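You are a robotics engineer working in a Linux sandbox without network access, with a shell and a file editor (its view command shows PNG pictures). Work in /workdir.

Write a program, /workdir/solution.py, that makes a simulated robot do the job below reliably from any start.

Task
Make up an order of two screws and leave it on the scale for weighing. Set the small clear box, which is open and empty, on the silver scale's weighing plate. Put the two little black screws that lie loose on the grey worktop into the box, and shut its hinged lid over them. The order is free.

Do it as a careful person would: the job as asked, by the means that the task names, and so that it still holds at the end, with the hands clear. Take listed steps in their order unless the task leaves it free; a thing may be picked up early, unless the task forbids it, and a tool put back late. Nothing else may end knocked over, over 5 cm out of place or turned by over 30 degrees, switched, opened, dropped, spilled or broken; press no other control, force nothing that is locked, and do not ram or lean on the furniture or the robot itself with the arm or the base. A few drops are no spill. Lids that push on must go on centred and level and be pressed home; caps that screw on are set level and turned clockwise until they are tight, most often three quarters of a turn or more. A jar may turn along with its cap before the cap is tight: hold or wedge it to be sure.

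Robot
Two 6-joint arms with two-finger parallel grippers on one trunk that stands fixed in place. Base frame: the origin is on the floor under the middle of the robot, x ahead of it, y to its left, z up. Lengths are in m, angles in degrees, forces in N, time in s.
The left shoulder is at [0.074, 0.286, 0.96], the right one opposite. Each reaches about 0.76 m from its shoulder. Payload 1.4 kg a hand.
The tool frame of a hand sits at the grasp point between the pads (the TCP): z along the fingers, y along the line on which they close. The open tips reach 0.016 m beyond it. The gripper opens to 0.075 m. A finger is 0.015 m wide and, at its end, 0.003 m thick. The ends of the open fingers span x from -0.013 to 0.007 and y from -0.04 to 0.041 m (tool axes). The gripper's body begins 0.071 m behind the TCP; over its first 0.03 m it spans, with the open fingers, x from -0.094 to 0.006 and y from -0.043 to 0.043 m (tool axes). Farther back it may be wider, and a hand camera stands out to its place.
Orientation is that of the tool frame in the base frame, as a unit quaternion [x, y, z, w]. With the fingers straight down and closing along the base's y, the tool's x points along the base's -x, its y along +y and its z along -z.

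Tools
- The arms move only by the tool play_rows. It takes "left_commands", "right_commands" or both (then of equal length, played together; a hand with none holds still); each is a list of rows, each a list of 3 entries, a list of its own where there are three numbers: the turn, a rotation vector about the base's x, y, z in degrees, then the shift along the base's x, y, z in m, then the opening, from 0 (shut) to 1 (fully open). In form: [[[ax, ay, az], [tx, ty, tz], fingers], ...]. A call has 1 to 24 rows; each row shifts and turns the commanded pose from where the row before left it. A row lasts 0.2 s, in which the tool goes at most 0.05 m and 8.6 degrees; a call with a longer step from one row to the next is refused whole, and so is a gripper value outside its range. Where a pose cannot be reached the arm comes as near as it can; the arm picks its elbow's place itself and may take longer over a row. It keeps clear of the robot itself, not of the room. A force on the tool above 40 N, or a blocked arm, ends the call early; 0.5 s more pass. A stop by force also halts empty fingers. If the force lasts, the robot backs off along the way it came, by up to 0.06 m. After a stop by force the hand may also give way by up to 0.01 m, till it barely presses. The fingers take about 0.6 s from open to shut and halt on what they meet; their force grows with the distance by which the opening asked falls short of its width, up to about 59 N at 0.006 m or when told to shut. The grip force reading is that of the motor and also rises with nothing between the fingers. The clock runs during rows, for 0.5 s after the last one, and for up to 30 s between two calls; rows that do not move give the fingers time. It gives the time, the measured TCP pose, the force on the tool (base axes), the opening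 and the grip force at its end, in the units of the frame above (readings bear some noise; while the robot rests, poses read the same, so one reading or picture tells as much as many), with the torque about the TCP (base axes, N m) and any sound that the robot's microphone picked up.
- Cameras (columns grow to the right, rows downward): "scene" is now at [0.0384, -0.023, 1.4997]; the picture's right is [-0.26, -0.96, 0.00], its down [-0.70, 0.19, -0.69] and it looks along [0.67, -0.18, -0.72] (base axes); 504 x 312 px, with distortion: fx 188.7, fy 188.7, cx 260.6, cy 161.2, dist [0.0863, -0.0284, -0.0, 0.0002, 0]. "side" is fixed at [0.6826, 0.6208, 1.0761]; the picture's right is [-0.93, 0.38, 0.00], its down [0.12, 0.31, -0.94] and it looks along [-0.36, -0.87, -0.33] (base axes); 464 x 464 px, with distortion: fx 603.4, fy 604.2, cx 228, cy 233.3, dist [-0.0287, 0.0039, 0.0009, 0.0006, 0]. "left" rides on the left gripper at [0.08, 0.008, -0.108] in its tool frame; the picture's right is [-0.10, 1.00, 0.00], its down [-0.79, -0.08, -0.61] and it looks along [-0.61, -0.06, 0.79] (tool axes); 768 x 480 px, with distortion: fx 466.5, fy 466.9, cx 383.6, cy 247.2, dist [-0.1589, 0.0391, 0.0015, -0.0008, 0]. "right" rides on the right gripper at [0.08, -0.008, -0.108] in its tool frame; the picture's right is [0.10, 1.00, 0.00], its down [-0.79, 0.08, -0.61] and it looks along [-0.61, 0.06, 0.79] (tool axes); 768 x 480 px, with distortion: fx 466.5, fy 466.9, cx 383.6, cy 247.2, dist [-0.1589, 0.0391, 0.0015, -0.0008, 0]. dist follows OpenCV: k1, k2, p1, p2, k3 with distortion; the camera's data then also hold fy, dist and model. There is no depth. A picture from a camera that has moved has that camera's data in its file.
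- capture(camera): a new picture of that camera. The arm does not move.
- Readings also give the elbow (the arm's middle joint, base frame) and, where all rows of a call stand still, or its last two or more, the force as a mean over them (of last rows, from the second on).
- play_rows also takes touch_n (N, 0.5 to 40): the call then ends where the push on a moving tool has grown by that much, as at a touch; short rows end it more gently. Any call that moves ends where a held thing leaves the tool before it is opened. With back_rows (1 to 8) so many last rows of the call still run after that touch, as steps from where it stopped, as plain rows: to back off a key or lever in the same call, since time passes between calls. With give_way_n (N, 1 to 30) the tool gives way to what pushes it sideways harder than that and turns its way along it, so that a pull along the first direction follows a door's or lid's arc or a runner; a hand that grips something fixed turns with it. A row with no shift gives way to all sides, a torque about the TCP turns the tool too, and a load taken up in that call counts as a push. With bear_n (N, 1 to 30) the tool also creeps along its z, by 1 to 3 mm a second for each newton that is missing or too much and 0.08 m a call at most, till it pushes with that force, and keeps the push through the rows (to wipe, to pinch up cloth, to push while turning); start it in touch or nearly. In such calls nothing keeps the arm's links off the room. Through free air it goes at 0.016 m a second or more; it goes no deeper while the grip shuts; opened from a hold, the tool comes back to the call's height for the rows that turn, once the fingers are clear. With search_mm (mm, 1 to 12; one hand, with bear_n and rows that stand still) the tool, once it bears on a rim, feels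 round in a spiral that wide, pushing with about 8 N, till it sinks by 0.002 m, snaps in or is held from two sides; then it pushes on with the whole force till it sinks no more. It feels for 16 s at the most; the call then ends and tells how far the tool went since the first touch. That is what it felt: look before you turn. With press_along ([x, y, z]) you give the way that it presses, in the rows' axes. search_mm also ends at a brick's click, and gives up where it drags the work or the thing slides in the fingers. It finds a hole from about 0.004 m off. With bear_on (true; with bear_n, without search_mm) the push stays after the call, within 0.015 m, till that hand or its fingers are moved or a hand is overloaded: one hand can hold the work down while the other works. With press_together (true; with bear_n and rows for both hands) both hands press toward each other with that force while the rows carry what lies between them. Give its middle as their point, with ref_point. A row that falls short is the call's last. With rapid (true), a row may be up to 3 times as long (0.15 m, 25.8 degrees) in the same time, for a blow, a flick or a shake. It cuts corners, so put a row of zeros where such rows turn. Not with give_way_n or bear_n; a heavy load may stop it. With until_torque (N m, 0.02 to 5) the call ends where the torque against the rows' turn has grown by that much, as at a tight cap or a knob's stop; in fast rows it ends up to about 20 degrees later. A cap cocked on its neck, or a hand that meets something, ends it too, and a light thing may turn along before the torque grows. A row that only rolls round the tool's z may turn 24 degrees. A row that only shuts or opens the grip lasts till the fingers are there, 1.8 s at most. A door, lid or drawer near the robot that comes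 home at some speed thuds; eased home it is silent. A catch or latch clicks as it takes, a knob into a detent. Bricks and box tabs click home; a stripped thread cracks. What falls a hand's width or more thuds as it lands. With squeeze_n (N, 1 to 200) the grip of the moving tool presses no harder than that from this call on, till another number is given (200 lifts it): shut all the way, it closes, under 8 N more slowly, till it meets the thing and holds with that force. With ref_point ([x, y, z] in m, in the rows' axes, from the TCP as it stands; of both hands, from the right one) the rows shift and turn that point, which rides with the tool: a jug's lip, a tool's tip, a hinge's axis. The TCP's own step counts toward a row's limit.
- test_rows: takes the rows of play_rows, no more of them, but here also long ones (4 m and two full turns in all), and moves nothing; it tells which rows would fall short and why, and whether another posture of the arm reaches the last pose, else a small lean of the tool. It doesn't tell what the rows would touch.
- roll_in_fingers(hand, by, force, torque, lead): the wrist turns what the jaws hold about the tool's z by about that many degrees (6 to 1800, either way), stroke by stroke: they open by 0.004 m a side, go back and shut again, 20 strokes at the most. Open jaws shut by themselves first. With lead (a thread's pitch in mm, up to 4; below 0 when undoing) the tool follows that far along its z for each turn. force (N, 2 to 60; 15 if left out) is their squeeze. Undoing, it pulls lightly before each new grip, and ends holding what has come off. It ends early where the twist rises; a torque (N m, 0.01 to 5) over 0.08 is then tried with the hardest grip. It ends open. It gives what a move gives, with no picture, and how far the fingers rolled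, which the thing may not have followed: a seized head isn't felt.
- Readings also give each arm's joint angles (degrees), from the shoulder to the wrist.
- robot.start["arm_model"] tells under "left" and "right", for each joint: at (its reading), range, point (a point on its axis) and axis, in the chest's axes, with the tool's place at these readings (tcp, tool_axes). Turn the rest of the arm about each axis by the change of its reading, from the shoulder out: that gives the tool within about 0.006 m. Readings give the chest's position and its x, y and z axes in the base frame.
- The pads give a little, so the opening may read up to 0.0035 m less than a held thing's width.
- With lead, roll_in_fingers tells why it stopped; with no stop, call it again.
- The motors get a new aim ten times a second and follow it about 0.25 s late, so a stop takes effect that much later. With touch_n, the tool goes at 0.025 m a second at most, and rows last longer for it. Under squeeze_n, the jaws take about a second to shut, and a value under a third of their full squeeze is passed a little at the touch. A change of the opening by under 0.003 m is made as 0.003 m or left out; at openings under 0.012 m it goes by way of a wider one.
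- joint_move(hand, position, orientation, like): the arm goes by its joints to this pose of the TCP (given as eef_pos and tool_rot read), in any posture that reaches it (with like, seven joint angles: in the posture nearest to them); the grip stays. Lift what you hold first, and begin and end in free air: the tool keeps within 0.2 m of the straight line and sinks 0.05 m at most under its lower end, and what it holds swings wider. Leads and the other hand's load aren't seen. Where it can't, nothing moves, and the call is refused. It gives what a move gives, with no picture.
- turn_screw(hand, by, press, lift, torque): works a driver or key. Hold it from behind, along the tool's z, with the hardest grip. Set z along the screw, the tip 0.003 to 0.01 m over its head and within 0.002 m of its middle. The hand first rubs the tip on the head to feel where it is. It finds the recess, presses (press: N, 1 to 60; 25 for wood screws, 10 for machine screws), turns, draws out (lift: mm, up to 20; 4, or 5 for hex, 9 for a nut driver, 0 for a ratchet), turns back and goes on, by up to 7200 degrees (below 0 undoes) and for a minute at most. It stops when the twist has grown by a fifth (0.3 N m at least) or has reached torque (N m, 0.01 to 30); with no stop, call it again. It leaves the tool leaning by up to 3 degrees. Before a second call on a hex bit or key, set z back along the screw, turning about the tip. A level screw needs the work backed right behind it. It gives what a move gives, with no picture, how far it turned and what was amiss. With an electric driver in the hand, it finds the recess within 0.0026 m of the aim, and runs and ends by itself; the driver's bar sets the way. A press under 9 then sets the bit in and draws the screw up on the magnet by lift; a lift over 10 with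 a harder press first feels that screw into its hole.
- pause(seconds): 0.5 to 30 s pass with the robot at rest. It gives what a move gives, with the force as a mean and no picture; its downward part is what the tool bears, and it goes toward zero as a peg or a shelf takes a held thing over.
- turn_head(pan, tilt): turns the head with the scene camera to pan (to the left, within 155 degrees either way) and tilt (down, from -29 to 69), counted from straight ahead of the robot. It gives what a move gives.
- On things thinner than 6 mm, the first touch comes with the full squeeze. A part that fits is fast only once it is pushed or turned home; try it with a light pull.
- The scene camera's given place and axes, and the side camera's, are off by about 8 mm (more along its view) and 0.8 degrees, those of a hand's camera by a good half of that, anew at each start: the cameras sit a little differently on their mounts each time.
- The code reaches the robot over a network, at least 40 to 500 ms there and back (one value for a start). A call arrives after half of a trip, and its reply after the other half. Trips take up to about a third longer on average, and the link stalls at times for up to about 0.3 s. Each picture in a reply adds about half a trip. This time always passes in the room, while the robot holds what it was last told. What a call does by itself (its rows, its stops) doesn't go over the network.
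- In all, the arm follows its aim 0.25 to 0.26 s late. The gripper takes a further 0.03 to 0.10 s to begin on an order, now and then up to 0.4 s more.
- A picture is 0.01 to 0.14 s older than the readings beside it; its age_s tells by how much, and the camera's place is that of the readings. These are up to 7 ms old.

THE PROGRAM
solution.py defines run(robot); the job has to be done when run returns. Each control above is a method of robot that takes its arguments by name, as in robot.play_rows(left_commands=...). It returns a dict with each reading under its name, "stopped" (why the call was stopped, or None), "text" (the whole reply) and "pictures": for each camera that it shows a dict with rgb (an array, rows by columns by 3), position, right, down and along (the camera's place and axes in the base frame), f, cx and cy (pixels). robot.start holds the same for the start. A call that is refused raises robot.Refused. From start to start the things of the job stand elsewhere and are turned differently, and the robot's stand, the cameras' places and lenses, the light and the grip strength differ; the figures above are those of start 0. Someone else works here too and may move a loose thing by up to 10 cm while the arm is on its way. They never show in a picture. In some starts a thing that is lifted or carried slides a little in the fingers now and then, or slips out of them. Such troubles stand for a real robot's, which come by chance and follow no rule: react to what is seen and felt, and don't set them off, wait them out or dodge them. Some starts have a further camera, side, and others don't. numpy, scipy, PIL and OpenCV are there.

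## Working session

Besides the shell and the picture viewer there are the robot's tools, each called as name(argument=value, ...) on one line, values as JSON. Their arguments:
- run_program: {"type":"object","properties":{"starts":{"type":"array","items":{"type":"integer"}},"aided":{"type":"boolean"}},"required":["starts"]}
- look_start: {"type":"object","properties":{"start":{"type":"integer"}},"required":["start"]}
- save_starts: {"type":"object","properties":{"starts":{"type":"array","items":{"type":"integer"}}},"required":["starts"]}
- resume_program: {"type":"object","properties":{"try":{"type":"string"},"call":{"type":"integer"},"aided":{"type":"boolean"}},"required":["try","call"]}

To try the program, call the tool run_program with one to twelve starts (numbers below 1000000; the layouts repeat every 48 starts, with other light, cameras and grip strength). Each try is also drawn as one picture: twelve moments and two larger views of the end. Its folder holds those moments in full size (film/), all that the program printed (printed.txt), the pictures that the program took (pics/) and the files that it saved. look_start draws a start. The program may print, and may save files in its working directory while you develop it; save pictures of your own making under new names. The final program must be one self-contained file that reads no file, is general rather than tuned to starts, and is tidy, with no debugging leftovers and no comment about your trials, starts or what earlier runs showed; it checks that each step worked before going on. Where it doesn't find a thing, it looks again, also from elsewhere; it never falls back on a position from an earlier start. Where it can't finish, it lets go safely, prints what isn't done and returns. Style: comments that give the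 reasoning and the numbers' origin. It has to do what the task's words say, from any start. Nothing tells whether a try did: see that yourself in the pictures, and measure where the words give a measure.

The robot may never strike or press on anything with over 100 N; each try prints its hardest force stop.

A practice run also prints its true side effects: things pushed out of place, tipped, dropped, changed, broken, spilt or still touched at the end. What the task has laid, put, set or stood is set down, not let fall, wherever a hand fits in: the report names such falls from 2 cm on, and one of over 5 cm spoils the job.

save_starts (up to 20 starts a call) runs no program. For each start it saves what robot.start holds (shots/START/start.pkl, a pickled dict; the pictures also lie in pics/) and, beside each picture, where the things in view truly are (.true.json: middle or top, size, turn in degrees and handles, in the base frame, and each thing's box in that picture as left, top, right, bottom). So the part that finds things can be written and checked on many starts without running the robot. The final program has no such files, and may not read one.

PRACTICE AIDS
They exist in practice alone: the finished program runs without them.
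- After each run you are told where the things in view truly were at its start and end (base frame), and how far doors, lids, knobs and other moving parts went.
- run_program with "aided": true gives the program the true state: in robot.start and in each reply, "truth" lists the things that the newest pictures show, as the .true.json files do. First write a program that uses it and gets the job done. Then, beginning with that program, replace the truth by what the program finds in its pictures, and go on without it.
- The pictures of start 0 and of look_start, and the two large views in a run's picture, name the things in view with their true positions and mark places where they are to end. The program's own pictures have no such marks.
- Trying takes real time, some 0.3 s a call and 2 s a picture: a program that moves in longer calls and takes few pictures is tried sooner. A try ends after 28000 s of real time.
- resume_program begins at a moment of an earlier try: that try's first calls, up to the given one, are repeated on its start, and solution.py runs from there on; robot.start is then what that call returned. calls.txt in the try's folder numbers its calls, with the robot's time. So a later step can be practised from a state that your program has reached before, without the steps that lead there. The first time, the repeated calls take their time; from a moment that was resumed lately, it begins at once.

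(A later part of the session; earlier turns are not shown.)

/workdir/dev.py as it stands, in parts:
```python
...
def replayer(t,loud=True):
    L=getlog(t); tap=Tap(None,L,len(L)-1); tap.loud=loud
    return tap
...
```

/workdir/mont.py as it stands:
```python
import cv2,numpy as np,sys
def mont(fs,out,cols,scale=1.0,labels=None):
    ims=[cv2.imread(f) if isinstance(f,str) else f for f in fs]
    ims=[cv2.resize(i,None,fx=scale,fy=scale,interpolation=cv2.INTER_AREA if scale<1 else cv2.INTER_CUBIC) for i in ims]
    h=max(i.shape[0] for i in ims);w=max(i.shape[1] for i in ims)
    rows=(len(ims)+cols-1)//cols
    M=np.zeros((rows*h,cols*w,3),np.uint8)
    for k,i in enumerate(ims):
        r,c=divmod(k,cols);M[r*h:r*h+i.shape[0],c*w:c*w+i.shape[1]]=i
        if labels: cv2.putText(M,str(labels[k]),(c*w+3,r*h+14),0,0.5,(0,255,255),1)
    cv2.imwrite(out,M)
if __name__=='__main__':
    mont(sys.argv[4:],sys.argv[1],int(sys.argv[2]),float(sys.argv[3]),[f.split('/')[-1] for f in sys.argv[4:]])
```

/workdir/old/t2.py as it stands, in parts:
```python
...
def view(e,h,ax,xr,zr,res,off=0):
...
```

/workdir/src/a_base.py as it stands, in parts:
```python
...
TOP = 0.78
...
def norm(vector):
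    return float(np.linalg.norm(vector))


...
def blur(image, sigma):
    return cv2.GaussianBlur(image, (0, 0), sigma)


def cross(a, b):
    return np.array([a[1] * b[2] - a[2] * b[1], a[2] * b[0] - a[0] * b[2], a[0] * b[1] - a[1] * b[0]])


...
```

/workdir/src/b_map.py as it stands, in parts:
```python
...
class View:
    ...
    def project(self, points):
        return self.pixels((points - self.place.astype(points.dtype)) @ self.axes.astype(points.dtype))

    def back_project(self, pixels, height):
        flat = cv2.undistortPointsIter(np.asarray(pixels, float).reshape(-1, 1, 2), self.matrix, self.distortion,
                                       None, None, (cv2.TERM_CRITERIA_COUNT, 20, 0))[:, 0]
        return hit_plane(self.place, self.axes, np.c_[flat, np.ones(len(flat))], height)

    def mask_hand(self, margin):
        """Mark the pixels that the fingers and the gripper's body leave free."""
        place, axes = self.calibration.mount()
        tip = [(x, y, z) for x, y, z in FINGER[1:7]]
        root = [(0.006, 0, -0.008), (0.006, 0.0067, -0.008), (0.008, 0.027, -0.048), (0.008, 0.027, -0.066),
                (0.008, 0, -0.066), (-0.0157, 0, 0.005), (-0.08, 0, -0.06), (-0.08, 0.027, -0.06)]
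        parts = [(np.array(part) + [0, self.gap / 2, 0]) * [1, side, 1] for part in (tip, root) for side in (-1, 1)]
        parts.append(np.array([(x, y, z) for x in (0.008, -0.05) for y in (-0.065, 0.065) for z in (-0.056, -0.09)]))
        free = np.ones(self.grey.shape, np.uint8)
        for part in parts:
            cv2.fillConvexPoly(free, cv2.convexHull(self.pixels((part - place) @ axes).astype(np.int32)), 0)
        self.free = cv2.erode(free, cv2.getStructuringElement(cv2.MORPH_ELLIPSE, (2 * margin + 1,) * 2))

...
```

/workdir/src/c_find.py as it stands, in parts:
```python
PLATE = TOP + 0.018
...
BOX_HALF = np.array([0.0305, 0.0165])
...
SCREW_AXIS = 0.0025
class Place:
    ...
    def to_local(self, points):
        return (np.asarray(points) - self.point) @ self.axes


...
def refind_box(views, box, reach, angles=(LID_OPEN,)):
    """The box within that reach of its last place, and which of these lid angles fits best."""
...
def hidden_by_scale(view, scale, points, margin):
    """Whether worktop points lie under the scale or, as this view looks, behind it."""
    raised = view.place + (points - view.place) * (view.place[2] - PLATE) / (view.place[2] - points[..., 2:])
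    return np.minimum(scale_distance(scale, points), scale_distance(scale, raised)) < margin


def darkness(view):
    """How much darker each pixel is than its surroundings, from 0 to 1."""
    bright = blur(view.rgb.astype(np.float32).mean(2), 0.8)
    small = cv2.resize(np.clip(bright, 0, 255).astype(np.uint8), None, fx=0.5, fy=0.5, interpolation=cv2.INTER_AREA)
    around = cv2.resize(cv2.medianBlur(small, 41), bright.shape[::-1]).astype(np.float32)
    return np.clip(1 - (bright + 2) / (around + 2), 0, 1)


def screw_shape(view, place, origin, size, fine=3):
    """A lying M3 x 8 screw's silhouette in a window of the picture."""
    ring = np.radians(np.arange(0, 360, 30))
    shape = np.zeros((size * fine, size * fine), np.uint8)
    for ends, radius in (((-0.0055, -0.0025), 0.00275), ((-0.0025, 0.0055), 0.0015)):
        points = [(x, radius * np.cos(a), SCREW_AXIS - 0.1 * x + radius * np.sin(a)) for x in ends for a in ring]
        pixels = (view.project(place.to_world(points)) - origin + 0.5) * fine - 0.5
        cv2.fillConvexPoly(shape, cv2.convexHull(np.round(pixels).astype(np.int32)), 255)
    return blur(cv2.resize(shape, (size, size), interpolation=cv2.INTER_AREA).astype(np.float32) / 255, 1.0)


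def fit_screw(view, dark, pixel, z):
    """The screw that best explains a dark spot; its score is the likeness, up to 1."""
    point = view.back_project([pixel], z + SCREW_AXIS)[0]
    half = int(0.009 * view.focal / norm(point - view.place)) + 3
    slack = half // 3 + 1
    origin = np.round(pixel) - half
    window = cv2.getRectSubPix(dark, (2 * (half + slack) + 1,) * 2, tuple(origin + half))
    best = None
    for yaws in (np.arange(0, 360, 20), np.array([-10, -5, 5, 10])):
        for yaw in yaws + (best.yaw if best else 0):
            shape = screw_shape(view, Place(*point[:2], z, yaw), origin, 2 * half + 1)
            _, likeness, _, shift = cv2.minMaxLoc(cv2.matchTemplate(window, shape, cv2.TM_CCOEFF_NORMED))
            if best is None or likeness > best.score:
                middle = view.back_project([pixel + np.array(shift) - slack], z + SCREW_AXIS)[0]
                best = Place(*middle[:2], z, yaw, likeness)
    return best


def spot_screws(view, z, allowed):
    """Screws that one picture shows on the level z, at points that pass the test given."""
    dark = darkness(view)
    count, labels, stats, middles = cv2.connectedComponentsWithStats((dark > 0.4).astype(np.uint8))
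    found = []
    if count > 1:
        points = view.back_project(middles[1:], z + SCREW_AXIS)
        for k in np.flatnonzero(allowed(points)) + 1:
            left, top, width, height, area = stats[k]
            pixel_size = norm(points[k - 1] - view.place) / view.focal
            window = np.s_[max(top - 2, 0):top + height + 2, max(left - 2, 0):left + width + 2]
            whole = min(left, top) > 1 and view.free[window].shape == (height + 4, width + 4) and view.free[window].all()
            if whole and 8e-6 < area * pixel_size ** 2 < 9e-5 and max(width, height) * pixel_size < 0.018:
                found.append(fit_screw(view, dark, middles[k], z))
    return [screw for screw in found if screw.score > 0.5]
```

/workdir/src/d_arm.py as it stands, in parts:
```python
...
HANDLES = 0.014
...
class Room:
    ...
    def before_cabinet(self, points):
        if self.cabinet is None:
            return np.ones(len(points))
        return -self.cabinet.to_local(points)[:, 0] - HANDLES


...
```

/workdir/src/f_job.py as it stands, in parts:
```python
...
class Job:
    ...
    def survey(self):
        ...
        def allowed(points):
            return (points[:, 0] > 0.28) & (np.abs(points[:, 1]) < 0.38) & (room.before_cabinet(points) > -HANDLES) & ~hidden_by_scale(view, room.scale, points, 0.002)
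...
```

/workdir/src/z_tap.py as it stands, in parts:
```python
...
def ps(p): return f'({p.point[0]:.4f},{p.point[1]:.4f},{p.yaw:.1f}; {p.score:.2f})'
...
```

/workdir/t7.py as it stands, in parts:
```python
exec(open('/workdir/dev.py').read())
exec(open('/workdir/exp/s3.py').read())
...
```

View /workdir/v/a.png

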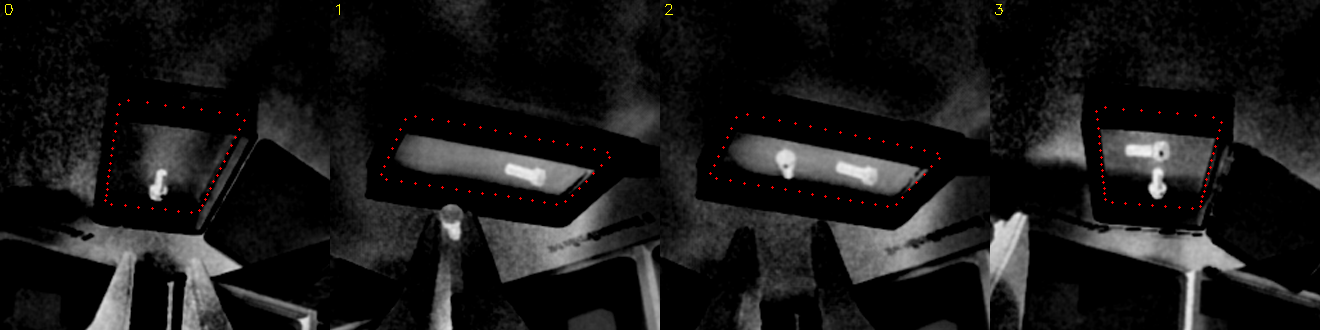

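```bash
cd /workdir && python3 - <<'E'
p='/workdir/src/c_find.py'; s=open(p).read()
a=s.index("def darkness"); b=s.index("def screw_shape")
s=s[:a]+'''def darkness(view):
    """How much darker each pixel is than its surroundings, from 0 to 1."""
    bright = blur(view.rgb.astype(np.float32).mean(2), 0.8)
    around = cv2.morphologyEx(cv2.morphologyEx(bright, cv2.MORPH_OPEN, disc(3)), cv2.MORPH_CLOSE, disc(11))
    return np.clip(1 - (bright + 2) / (around + 2), 0, 1) * view.free


'''+s[b:]
a=s.index("def spot_screws")
s=s[:a]+'''def spot_screws(view, z, allowed):
    """Screws that one picture shows on the level z, at points that pass the test given; the likeliest first."""
    dark = darkness(view)
    strength = blur(dark, 1.5)
    pixels = np.argwhere(strength[::2, ::2] > 0.33)[:, ::-1] * 2
    if len(pixels) == 0:
        return []
    pixels = pixels[allowed(view.back_project(pixels, z + SCREW_AXIS))]
    pixels = pixels[np.argsort(-strength[pixels[:, 1], pixels[:, 0]])]
    found = []
    for _ in range(60):
        if len(pixels) == 0:
            break
        screw = fit_screw(view, dark, pixels[0], z)
        tried = np.linalg.norm(pixels - pixels[0], axis=1) < 0.004 * view.focal / norm(screw.point - view.place)
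        if screw.score > 0.55:
            found.append(screw)
            origin = np.clip(np.round(view.project(screw.point)).astype(int) - 40, 0, np.array(dark.shape[::-1]) - 81)
            covered = cv2.dilate(screw_shape(view, screw, origin, 81), disc(2))
            dark[origin[1]:origin[1] + 81, origin[0]:origin[0] + 81] *= 1 - covered
        pixels = pixels[~tried & (dark[pixels[:, 1], pixels[:, 0]] > 0.2)]
    return sorted(found, key=lambda s: -s.score)
'''
s=s.replace("    slack = half // 3 + 1\n","    slack = half // 2 + 1\n")
s=s.replace("window = cv2.getRectSubPix(dark, (2 * (half + slack) + 1,) * 2, tuple(origin + half))","window = cv2.getRectSubPix(dark, (2 * (half + slack) + 1,) * 2, tuple((origin + half).astype(float)))")
open(p,'w').write(s)
p='/workdir/src/a_base.py'; s=open(p).read()
s=s.replace('''def cross(a, b):''','''def disc(radius):
    return cv2.getStructuringElement(cv2.MORPH_ELLIPSE, (2 * radius + 1,) * 2)


def cross(a, b):''')
open(p,'w').write(s)
p='/workdir/src/b_map.py'; s=open(p).read()
s=s.replace("cv2.erode(free, cv2.getStructuringElement(cv2.MORPH_ELLIPSE, (2 * margin + 1,) * 2))","cv2.erode(free, disc(margin))")
open(p,'w').write(s)
E
cat > t8.py <<'E'
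exec(open('/workdir/dev.py').read())
V,box=pickle.load(open('/workdir/v/inbox.pkl','rb'))
for v in V:
    b=refind_box([v],box,0.012)[0]; t=time.time()
    s=spot_screws(v,PLATE+0.003,lambda p:(np.abs(b.to_local(p)[:,:2])<BOX_HALF).all(1)); print([ps(x) for x in s], round(time.time()-t,2))
    s=spot_screws(v,PLATE,lambda p:(np.abs(p[:,:2]-[0.56,0.02])<[0.11,0.08]).all(1)&~(np.abs(b.to_local(p)[:,:2])<BOX_HALF+0.005).all(1)); print('   pan',[ps(x) for x in s], round(time.time()-t,2))
E
python3 t8.py; cat > t9.py <<'E'
exec(open('/workdir/dev.py').read())
for t in sys.argv[1:]:
    tap=replayer(t,False); j=Job(tap); t0=time.time(); j.survey(); room=j.room
    print(t,round(time.time()-t0),'s',[ps(s) for s in j.screws])
    for v in j.map.views:
        al=lambda p:(p[:, 0] > 0.28) & (np.abs(p[:, 1]) < 0.38) & (room.before_cabinet(p) > -HANDLES) & ~hidden_by_scale(v, room.scale, p, 0.002)
        print('   ',[f'{s.point[0]:.3f},{s.point[1]:.3f}:{s.score:.2f}' for s in spot_screws(v,TOP,al) if s.score>0.62])
E
python3 t9.py 014_start45 014_start12 > v/p1.txt & python3 t9.py 014_start18 014_start7 > v/p2.txt; wait; cat v/p1.txt v/p2.txt
```

```text
['(0.5934,0.0523,30.0; 0.62)'] 0.03
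   pan ['(0.6231,0.0965,30.0; 0.85)', '(0.4746,0.0263,-115.0; 0.76)', '(0.6765,0.0130,-155.0; 0.68)'] 0.11
[] 0.02
   pan ['(0.6212,0.0270,-155.0; 0.69)', '(0.6714,0.0120,-160.0; 0.66)', '(0.6185,0.0563,35.0; 0.63)', '(0.6308,0.0945,25.0; 0.62)', '(0.6600,-0.0505,65.0; 0.59)'] 0.12
['(0.5847,0.0280,-150.0; 0.91)', '(0.5934,0.0523,30.0; 0.69)'] 0.04
   pan ['(0.6236,0.0896,-115.0; 0.80)', '(0.6171,0.0241,-155.0; 0.71)', '(0.5986,0.0568,30.0; 0.70)', '(0.6617,-0.0354,-70.0; 0.67)', '(0.6612,-0.0227,-65.0; 0.67)', '(0.6698,0.0112,-155.0; 0.67)', '(0.6613,-0.0482,75.0; 0.62)', '(0.6540,-0.0610,-140.0; 0.56)'] 0.17
['(0.5857,0.0253,-145.0; 0.94)', '(0.5919,0.0352,-150.0; 0.62)'] 0.05
   pan ['(0.6273,0.0261,125.0; 0.78)', '(0.6604,0.0704,70.0; 0.76)', '(0.6600,0.0945,-70.0; 0.70)', '(0.6305,0.0140,-110.0; 0.69)', '(0.6608,0.0827,80.0; 0.67)', '(0.6264,0.0320,150.0; 0.65)', '(0.4725,-0.0416,20.0; 0.57)', '(0.4701,-0.0252,-15.0; 0.56)'] 0.17
['(0.5872,0.0232,-150.0; 0.94)', '(0.5731,0.0101,-30.0; 0.90)', '(0.5941,0.0331,-150.0; 0.61)'] 0.06
   pan ['(0.6642,0.0764,75.0; 0.72)', '(0.6271,0.0253,130.0; 0.71)', '(0.4724,0.0052,-60.0; 0.71)', '(0.6326,0.0112,-95.0; 0.71)', '(0.6825,-0.0630,140.0; 0.67)', '(0.6282,0.0308,150.0; 0.65)', '(0.6644,0.0887,-75.0; 0.64)', '(0.6821,0.0286,155.0; 0.63)', '(0.4703,-0.0257,-170.0; 0.61)'] 0.18
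['(0.5740,0.0115,-40.0; 0.83)', '(0.5931,0.0283,35.0; 0.78)', '(0.5899,0.0452,-160.0; 0.62)', '(0.5718,0.0033,130.0; 0.58)'] 0.08
   pan ['(0.6467,0.1096,-80.0; 0.73)', '(0.6356,0.0925,85.0; 0.70)', '(0.4733,0.0132,-120.0; 0.69)', '(0.5969,0.0502,-160.0; 0.65)', '(0.6421,0.0561,155.0; 0.64)', '(0.6335,0.0471,110.0; 0.62)', '(0.6497,0.0446,-30.0; 0.62)', '(0.6455,0.0645,-10.0; 0.62)', '(0.5932,-0.0013,-105.0; 0.61)', '(0.6782,0.1073,-140.0; 0.56)'] 0.4
#15 [833, 744, 906, 877, 431, 1049] scale (0.6303,-0.0600,-47.0; 0.48) cab (0.4116,-0.4337,-46.5; 95.00) box (0.5362,-0.2533,30.0; 0.64) scr (0.7220,0.1722,50.0; 0.94) (0.2910,0.0084,0.0; 0.90) (0.3234,-0.1019,75.0; 0.85) (0.9694,0.3229,-10.0; 0.83) (0.3255,-0.0235,175.0; 0.82) (0.8396,0.3459,-25.0; 0.80) (0.2845,-0.0629,170.0; 0.80) (0.3738,-0.1336,65.0; 0.79) (0.2976,-0.0632,-165.0; 0.78) (0.2984,0.0475,90.0; 0.77) (0.9717,0.3068,-110.0; 0.76) (0.8484,0.3331,-20.0; 0.75) (0.4193,-0.2082,0.0; 0.74) (0.3024,0.0125,25.0; 0.74) (0.8575,0.3222,-20.0; 0.74) (0.2790,0.0093,-25.0; 0.73) (0.8666,0.3092,-20.0; 0.71) 
014_start45 8 s ['(0.7220,0.1722,50.0; 0.94)', '(0.2910,0.0084,0.0; 0.90)', '(0.3234,-0.1019,75.0; 0.85)', '(0.9694,0.3229,-10.0; 0.83)', '(0.3255,-0.0235,175.0; 0.82)', '(0.8396,0.3459,-25.0; 0.80)', '(0.2845,-0.0629,170.0; 0.80)', '(0.3738,-0.1336,65.0; 0.79)', '(0.2976,-0.0632,-165.0; 0.78)', '(0.2984,0.0475,90.0; 0.77)', '(0.9717,0.3068,-110.0; 0.76)', '(0.8484,0.3331,-20.0; 0.75)', '(0.4193,-0.2082,0.0; 0.74)', '(0.3024,0.0125,25.0; 0.74)', '(0.8575,0.3222,-20.0; 0.74)', '(0.2790,0.0093,-25.0; 0.73)', '(0.8666,0.3092,-20.0; 0.71)']
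    []
    ['0.722,0.172:0.94', '0.969,0.323:0.83', '0.840,0.346:0.80', '0.972,0.307:0.76', '0.848,0.333:0.75', '0.419,-0.208:0.74', '0.858,0.322:0.74', '0.867,0.309:0.71', '0.876,0.296:0.69', '0.871,0.146:0.67', '0.857,0.174:0.67', '0.863,0.160:0.64', '0.888,0.137:0.62']
    ['0.596,0.248:0.68']
    ['0.291,0.008:0.90', '0.323,-0.102:0.85', '0.284,-0.063:0.80', '0.374,-0.134:0.79', '0.298,-0.063:0.78', '0.298,0.047:0.77', '0.305,-0.058:0.76', '0.302,0.013:0.74', '0.279,0.009:0.73', '0.290,0.083:0.68', '0.301,0.033:0.65']
    []
    ['0.325,-0.024:0.82']
#15 [938, 437, 1003, 630, 444, 790] scale (0.5003,-0.0243,1.2; 0.70) cab (0.6504,0.0170,1.5; 246.00) box (0.5983,-0.1928,-177.4; 0.66) scr (0.3364,0.0624,-25.0; 0.97) (0.5535,0.2828,-180.0; 0.92) (0.4619,0.2799,15.0; 0.84) (0.4871,0.2803,-180.0; 0.82) (0.5060,0.2807,5.0; 0.81) (0.5718,0.2880,10.0; 0.81) (0.4198,0.2779,-175.0; 0.81) (0.4338,0.2784,-175.0; 0.80) (0.5394,0.3466,-155.0; 0.80) (0.2925,0.1692,120.0; 0.80) (0.5562,0.3535,-135.0; 0.79) (0.5365,0.2817,-175.0; 0.79) (0.4286,0.2909,-5.0; 0.79) (0.4478,0.2791,-180.0; 0.79) (0.5224,0.3594,0.0; 0.76) (0.4773,0.3789,-65.0; 0.75) (0.4929,0.2423,-180.0; 0.75) (0.5027,0.3583,140.0; 0.74) (0.4425,0.2679,-155.0; 0.74) (0.2950,0.1579,80.0; 0.74) (0.4721,0.2799,-180.0; 0.73) (0.4417,0.2916,-5.0; 0.73) (0.4720,0.2272,-170.0; 0.72) (0.5206,0.2815,-180.0; 0.72) (0.6475,0.1671,-125.0; 0.72) (0.4060,0.2782,170.0; 0.72) (0.3222,0.0412,-35.0; 0.71) (0.3766,-0.2818,-95.0; 0.71) (0.4826,0.3660,145.0; 0.71) 
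014_start12 8 s ['(0.3364,0.0624,-25.0; 0.97)', '(0.5535,0.2828,-180.0; 0.92)', '(0.4619,0.2799,15.0; 0.84)', '(0.4871,0.2803,-180.0; 0.82)', '(0.5060,0.2807,5.0; 0.81)', '(0.5718,0.2880,10.0; 0.81)', '(0.4198,0.2779,-175.0; 0.81)', '(0.4338,0.2784,-175.0; 0.80)', '(0.5394,0.3466,-155.0; 0.80)', '(0.2925,0.1692,120.0; 0.80)', '(0.5562,0.3535,-135.0; 0.79)', '(0.5365,0.2817,-175.0; 0.79)', '(0.4286,0.2909,-5.0; 0.79)', '(0.4478,0.2791,-180.0; 0.79)', '(0.5224,0.3594,0.0; 0.76)', '(0.4773,0.3789,-65.0; 0.75)', '(0.4929,0.2423,-180.0; 0.75)', '(0.5027,0.3583,140.0; 0.74)', '(0.4425,0.2679,-155.0; 0.74)', '(0.2950,0.1579,80.0; 0.74)', '(0.4721,0.2799,-180.0; 0.73)', '(0.4417,0.2916,-5.0; 0.73)', '(0.4720,0.2272,-170.0; 0.72)', '(0.5206,0.2815,-180.0; 0.72)', '(0.6475,0.1671,-125.0; 0.72)', '(0.4060,0.2782,170.0; 0.72)', '(0.3222,0.0412,-35.0; 0.71)', '(0.3766,-0.2818,-95.0; 0.71)', '(0.4826,0.3660,145.0; 0.71)']
    ['0.336,0.062:0.97', '0.377,-0.282:0.71', '0.324,-0.262:0.69']
    ['0.647,0.167:0.72', '0.535,-0.106:0.69', '0.647,0.127:0.69', '0.486,-0.107:0.68', '0.517,-0.106:0.68', '0.470,-0.108:0.68', '0.653,0.136:0.68', '0.500,-0.109:0.66', '0.655,0.184:0.64', '0.652,0.007:0.64', '0.653,0.157:0.64', '0.425,-0.110:0.63']
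    []
    ['0.337,0.063:0.97', '0.572,0.288:0.81', '0.293,0.169:0.80', '0.295,0.158:0.74', '0.480,0.376:0.73', '0.422,0.254:0.66', '0.312,0.286:0.64', '0.324,0.286:0.64', '0.411,0.254:0.62']
    ['0.549,0.289:0.81', '0.429,0.291:0.79', '0.522,0.359:0.76', '0.477,0.379:0.75', '0.493,0.242:0.75', '0.442,0.268:0.74', '0.526,0.356:0.73', '0.485,0.369:0.73', '0.442,0.292:0.73', '0.537,0.353:0.71', '0.522,0.350:0.68', '0.496,0.360:0.67', '0.535,0.287:0.66', '0.520,0.285:0.66', '0.420,0.269:0.64', '0.484,0.364:0.63', '0.456,0.292:0.63', '0.427,0.266:0.63']
    ['0.554,0.283:0.92', '0.462,0.280:0.84', '0.487,0.280:0.82', '0.506,0.281:0.81', '0.420,0.278:0.81', '0.434,0.278:0.80', '0.539,0.347:0.80', '0.336,0.064:0.80', '0.556,0.354:0.79', '0.536,0.282:0.79', '0.448,0.279:0.79', '0.513,0.345:0.75', '0.503,0.358:0.74', '0.472,0.280:0.73', '0.472,0.227:0.72', '0.521,0.282:0.72', '0.570,0.283:0.72', '0.406,0.278:0.72', '0.322,0.041:0.71', '0.483,0.372:0.71', '0.483,0.366:0.71', '0.493,0.360:0.70', '0.493,0.354:0.70', '0.503,0.352:0.67', '0.317,0.030:0.63']
#15 [516, 469, 614, 582, 438, 749] scale (0.5925,0.0868,-46.5; 0.63) cab (0.3637,-0.3833,-46.5; 66.00) box (0.5198,-0.1909,39.6; 0.55) scr (0.6349,0.2335,110.0; 0.97) (0.4395,0.0834,50.0; 0.96) (0.3762,0.2315,-130.0; 0.82) (0.2871,-0.2964,-170.0; 0.82) (0.2912,-0.0340,15.0; 0.80) (0.2783,-0.0355,-5.0; 0.80) (0.3099,-0.2849,35.0; 0.79) (0.3018,-0.2356,95.0; 0.78) (0.2784,0.0320,0.0; 0.76) (0.2910,-0.1769,-155.0; 0.76) (0.3034,-0.0293,25.0; 0.76) (0.8343,0.2378,-95.0; 0.75) (0.5743,-0.1862,-175.0; 0.75) (0.8306,0.2208,-75.0; 0.75) (0.3724,-0.1046,25.0; 0.74) (0.2912,0.0372,25.0; 0.72) (0.3010,-0.2492,-100.0; 0.71) (0.8316,0.2506,-125.0; 0.70) 
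014_start18 8 s ['(0.6349,0.2335,110.0; 0.97)', '(0.4395,0.0834,50.0; 0.96)', '(0.3762,0.2315,-130.0; 0.82)', '(0.2871,-0.2964,-170.0; 0.82)', '(0.2912,-0.0340,15.0; 0.80)', '(0.2783,-0.0355,-5.0; 0.80)', '(0.3099,-0.2849,35.0; 0.79)', '(0.3018,-0.2356,95.0; 0.78)', '(0.2784,0.0320,0.0; 0.76)', '(0.2910,-0.1769,-155.0; 0.76)', '(0.3034,-0.0293,25.0; 0.76)', '(0.8343,0.2378,-95.0; 0.75)', '(0.5743,-0.1862,-175.0; 0.75)', '(0.8306,0.2208,-75.0; 0.75)', '(0.3724,-0.1046,25.0; 0.74)', '(0.2912,0.0372,25.0; 0.72)', '(0.3010,-0.2492,-100.0; 0.71)', '(0.8316,0.2506,-125.0; 0.70)']
    ['0.635,0.233:0.97', '0.438,0.082:0.95', '0.287,-0.296:0.82', '0.310,-0.285:0.79', '0.302,-0.236:0.78', '0.291,-0.177:0.76', '0.301,-0.249:0.71', '0.299,-0.292:0.68']
    ['0.834,0.238:0.75', '0.831,0.221:0.75', '0.372,-0.105:0.74', '0.832,0.251:0.70']
    ['0.439,0.083:0.96']
    ['0.376,0.231:0.82', '0.291,-0.034:0.80', '0.278,-0.035:0.80', '0.278,0.032:0.76', '0.303,-0.029:0.76', '0.574,-0.186:0.75', '0.291,0.037:0.72', '0.289,0.064:0.67', '0.285,0.071:0.67']
    []
    []
#15 [753, 536, 905, 786, 489, 1015] scale (0.5705,0.0333,-0.2; 0.63) cab (0.7532,-0.0066,-0.5; 132.00) box (0.5383,-0.1761,89.0; 0.59) scr (0.6676,0.1972,-105.0; 0.97) (0.4561,-0.2141,105.0; 0.95) (0.4650,-0.2834,110.0; 0.91) (0.4666,-0.3099,-105.0; 0.87) (0.4553,0.2596,-170.0; 0.86) (0.7528,0.0551,-80.0; 0.86) (0.4374,-0.2446,55.0; 0.85) (0.6425,0.3042,-165.0; 0.84) (0.4247,0.3158,175.0; 0.81) (0.4097,0.3159,-180.0; 0.81) (0.3808,0.3162,175.0; 0.80) (0.4294,-0.3389,-10.0; 0.80) (0.7127,0.2591,-55.0; 0.80) (0.3137,0.3162,-180.0; 0.80) (0.3321,0.0810,85.0; 0.80) (0.3669,0.3157,175.0; 0.79) (0.3404,0.3163,5.0; 0.79) (0.4418,-0.3369,-155.0; 0.78) (0.3954,0.3161,-180.0; 0.78) (0.3271,0.3159,0.0; 0.78) (0.3013,0.3160,-175.0; 0.77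) (0.5027,0.3073,35.0; 0.77) (0.5853,-0.2458,85.0; 0.75) (0.4007,-0.2970,-130.0; 0.75) (0.5583,0.3051,175.0; 0.75) (0.4592,-0.3168,65.0; 0.74) (0.5859,0.2621,90.0; 0.74) (0.3835,-0.0667,135.0; 0.73) (0.6140,0.2631,75.0; 0.73) (0.4069,-0.2661,-60.0; 0.73) (0.3527,0.3159,-180.0; 0.73) (0.4537,-0.3300,-140.0; 0.72) (0.7164,-0.3702,90.0; 0.72) (0.4739,0.3044,-170.0; 0.72) (0.4414,0.3049,-170.0; 0.72) (0.4681,-0.2974,90.0; 0.72) (0.5243,0.3042,-175.0; 0.72) (0.7560,0.1371,-85.0; 0.71) (0.5407,0.3057,170.0; 0.71) (0.6217,0.3471,145.0; 0.70) (0.7556,0.0400,100.0; 0.70) (0.4887,0.3048,-175.0; 0.70) 
014_start7 8 s ['(0.6676,0.1972,-105.0; 0.97)', '(0.4561,-0.2141,105.0; 0.95)', '(0.4650,-0.2834,110.0; 0.91)', '(0.4666,-0.3099,-105.0; 0.87)', '(0.4553,0.2596,-170.0; 0.86)', '(0.7528,0.0551,-80.0; 0.86)', '(0.4374,-0.2446,55.0; 0.85)', '(0.6425,0.3042,-165.0; 0.84)', '(0.4247,0.3158,175.0; 0.81)', '(0.4097,0.3159,-180.0; 0.81)', '(0.3808,0.3162,175.0; 0.80)', '(0.4294,-0.3389,-10.0; 0.80)', '(0.7127,0.2591,-55.0; 0.80)', '(0.3137,0.3162,-180.0; 0.80)', '(0.3321,0.0810,85.0; 0.80)', '(0.3669,0.3157,175.0; 0.79)', '(0.3404,0.3163,5.0; 0.79)', '(0.4418,-0.3369,-155.0; 0.78)', '(0.3954,0.3161,-180.0; 0.78)', '(0.3271,0.3159,0.0; 0.78)', '(0.3013,0.3160,-175.0; 0.77)', '(0.5027,0.3073,35.0; 0.77)', '(0.5853,-0.2458,85.0; 0.75)', '(0.4007,-0.2970,-130.0; 0.75)', '(0.5583,0.3051,175.0; 0.75)', '(0.4592,-0.3168,65.0; 0.74)', '(0.5859,0.2621,90.0; 0.74)', '(0.3835,-0.0667,135.0; 0.73)', '(0.6140,0.2631,75.0; 0.73)', '(0.4069,-0.2661,-60.0; 0.73)', '(0.3527,0.3159,-180.0; 0.73)', '(0.4537,-0.3300,-140.0; 0.72)', '(0.7164,-0.3702,90.0; 0.72)', '(0.4739,0.3044,-170.0; 0.72)', '(0.4414,0.3049,-170.0; 0.72)', '(0.4681,-0.2974,90.0; 0.72)', '(0.5243,0.3042,-175.0; 0.72)', '(0.7560,0.1371,-85.0;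 0.71)', '(0.5407,0.3057,170.0; 0.71)', '(0.6217,0.3471,145.0; 0.70)', '(0.7556,0.0400,100.0; 0.70)', '(0.4887,0.3048,-175.0; 0.70)']
    ['0.456,-0.215:0.94', '0.401,-0.297:0.75', '0.459,-0.317:0.74', '0.407,-0.266:0.73', '0.373,-0.317:0.65', '0.408,-0.285:0.63']
    ['0.668,0.197:0.97', '0.456,-0.215:0.95', '0.465,-0.283:0.91', '0.467,-0.310:0.87', '0.753,0.055:0.86', '0.429,-0.339:0.80', '0.713,0.259:0.80', '0.442,-0.337:0.78', '0.454,-0.330:0.72', '0.716,-0.370:0.72', '0.468,-0.297:0.72', '0.756,0.137:0.71', '0.756,0.040:0.70', '0.755,0.073:0.68', '0.462,-0.320:0.66', '0.445,-0.262:0.65', '0.457,-0.270:0.64', '0.430,-0.259:0.64']
    ['0.456,-0.215:0.93', '0.436,-0.246:0.80', '0.622,0.347:0.70']
    ['0.455,0.260:0.86', '0.425,0.316:0.81', '0.410,0.316:0.81', '0.381,0.316:0.80', '0.314,0.316:0.80', '0.332,0.081:0.80', '0.367,0.316:0.79', '0.340,0.316:0.79', '0.395,0.316:0.78', '0.327,0.316:0.78', '0.301,0.316:0.77', '0.585,-0.246:0.75', '0.383,-0.067:0.73', '0.591,-0.246:0.73', '0.353,0.316:0.73', '0.330,0.170:0.68', '0.470,0.262:0.63']
    ['0.456,0.262:0.72', '0.465,0.260:0.68']
    ['0.669,0.199:0.96', '0.456,-0.214:0.95', '0.437,-0.245:0.85', '0.642,0.304:0.84', '0.503,0.307:0.77', '0.558,0.305:0.75', '0.586,0.262:0.74', '0.614,0.263:0.73', '0.474,0.304:0.72', '0.441,0.305:0.72', '0.524,0.304:0.72', '0.541,0.306:0.71', '0.489,0.305:0.70', '0.452,0.307:0.70', '0.738,0.300:0.69', '0.669,0.308:0.68', '0.522,0.308:0.68', '0.612,0.304:0.68', '0.597,0.306:0.67', '0.474,0.309:0.67', '0.660,0.304:0.66', '0.429,0.306:0.65', '0.460,0.305:0.65', '0.677,0.305:0.65', '0.509,0.305:0.64', '0.598,0.259:0.64', '0.576,0.305:0.64', '0.487,0.309:0.62']
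```

```bash
cd /workdir && python3 - <<'E'
p='/workdir/src/c_find.py'; s=open(p).read()
a=s.index("def spot_screws")
s=s[:a]+'''def spot_screws(view, z, allowed):
    """Screws lying by themselves on the level z, at points that pass the test given; the likeliest first."""
    dark = darkness(view)
    count, labels, stats, middles = cv2.connectedComponentsWithStats((dark > 0.4).astype(np.uint8))
    found = []
    if count > 1:
        points = view.back_project(middles[1:], z + SCREW_AXIS)
        for k in np.flatnonzero(allowed(points)) + 1:
            left, top, width, height, area = stats[k]
            pixel_size = norm(points[k - 1] - view.place) / view.focal
            window = np.s_[max(top - 2, 0):top + height + 2, max(left - 2, 0):left + width + 2]
            whole = min(left, top) > 1 and view.free[window].shape == (height + 4, width + 4) and view.free[window].all()
            if whole and 8e-6 < area * pixel_size ** 2 < 9e-5 and max(width, height) * pixel_size < 0.018:
                found.append(fit_screw(view, dark, middles[k], z))
    return sorted((screw for screw in found if screw.score > 0.7), key=lambda screw: -screw.score)
'''
s=s.replace("np.clip(1 - (bright + 2) / (around + 2), 0, 1) * view.free","np.clip(1 - (bright + 2) / (around + 2), 0, 1)")
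open(p,'w').write(s)
E
cat > t9.py <<'E'
exec(open('/workdir/dev.py').read())
ims=[]
for t in sys.argv[1:]:
    tap=replayer(t,False); tap.upto=10**6; j=Job(tap); j.survey(); room=j.room
    print(t,[f'{s.point[0]:.3f},{s.point[1]:.3f}:{s.score:.2f}' for s in j.screws])
    ims+=[(255*(v.rgb[...,::-1]/255.)**0.7).astype(np.uint8) for v in j.map.views[:3]]
if 'M' in os.environ: mont(ims,'/workdir/v/a.png',3,0.62,list(range(len(ims))))
E
M=1 python3 t9.py 014_start45 014_start12 > v/p1.txt & python3 t9.py 014_start18 014_start7 > v/p2.txt; wait; cat v/p1.txt v/p2.txt
```

```text
014_start45 ['0.374,-0.131:0.97', '0.721,0.173:0.97', '0.913,0.376:0.91', '0.913,0.356:0.90', '0.499,-0.314:0.72', '0.307,-0.207:0.70']
014_start12 ['0.336,0.063:0.97', '0.342,-0.233:0.90', '0.497,0.242:0.75', '0.313,-0.053:0.74']
014_start18 ['0.439,0.083:0.96', '0.635,0.234:0.95', '0.291,-0.177:0.76', '0.315,-0.041:0.70']
014_start7 ['0.668,0.199:0.97', '0.456,-0.214:0.95', '0.334,-0.225:0.78', '0.459,0.315:0.72', '0.681,-0.244:0.71']
```

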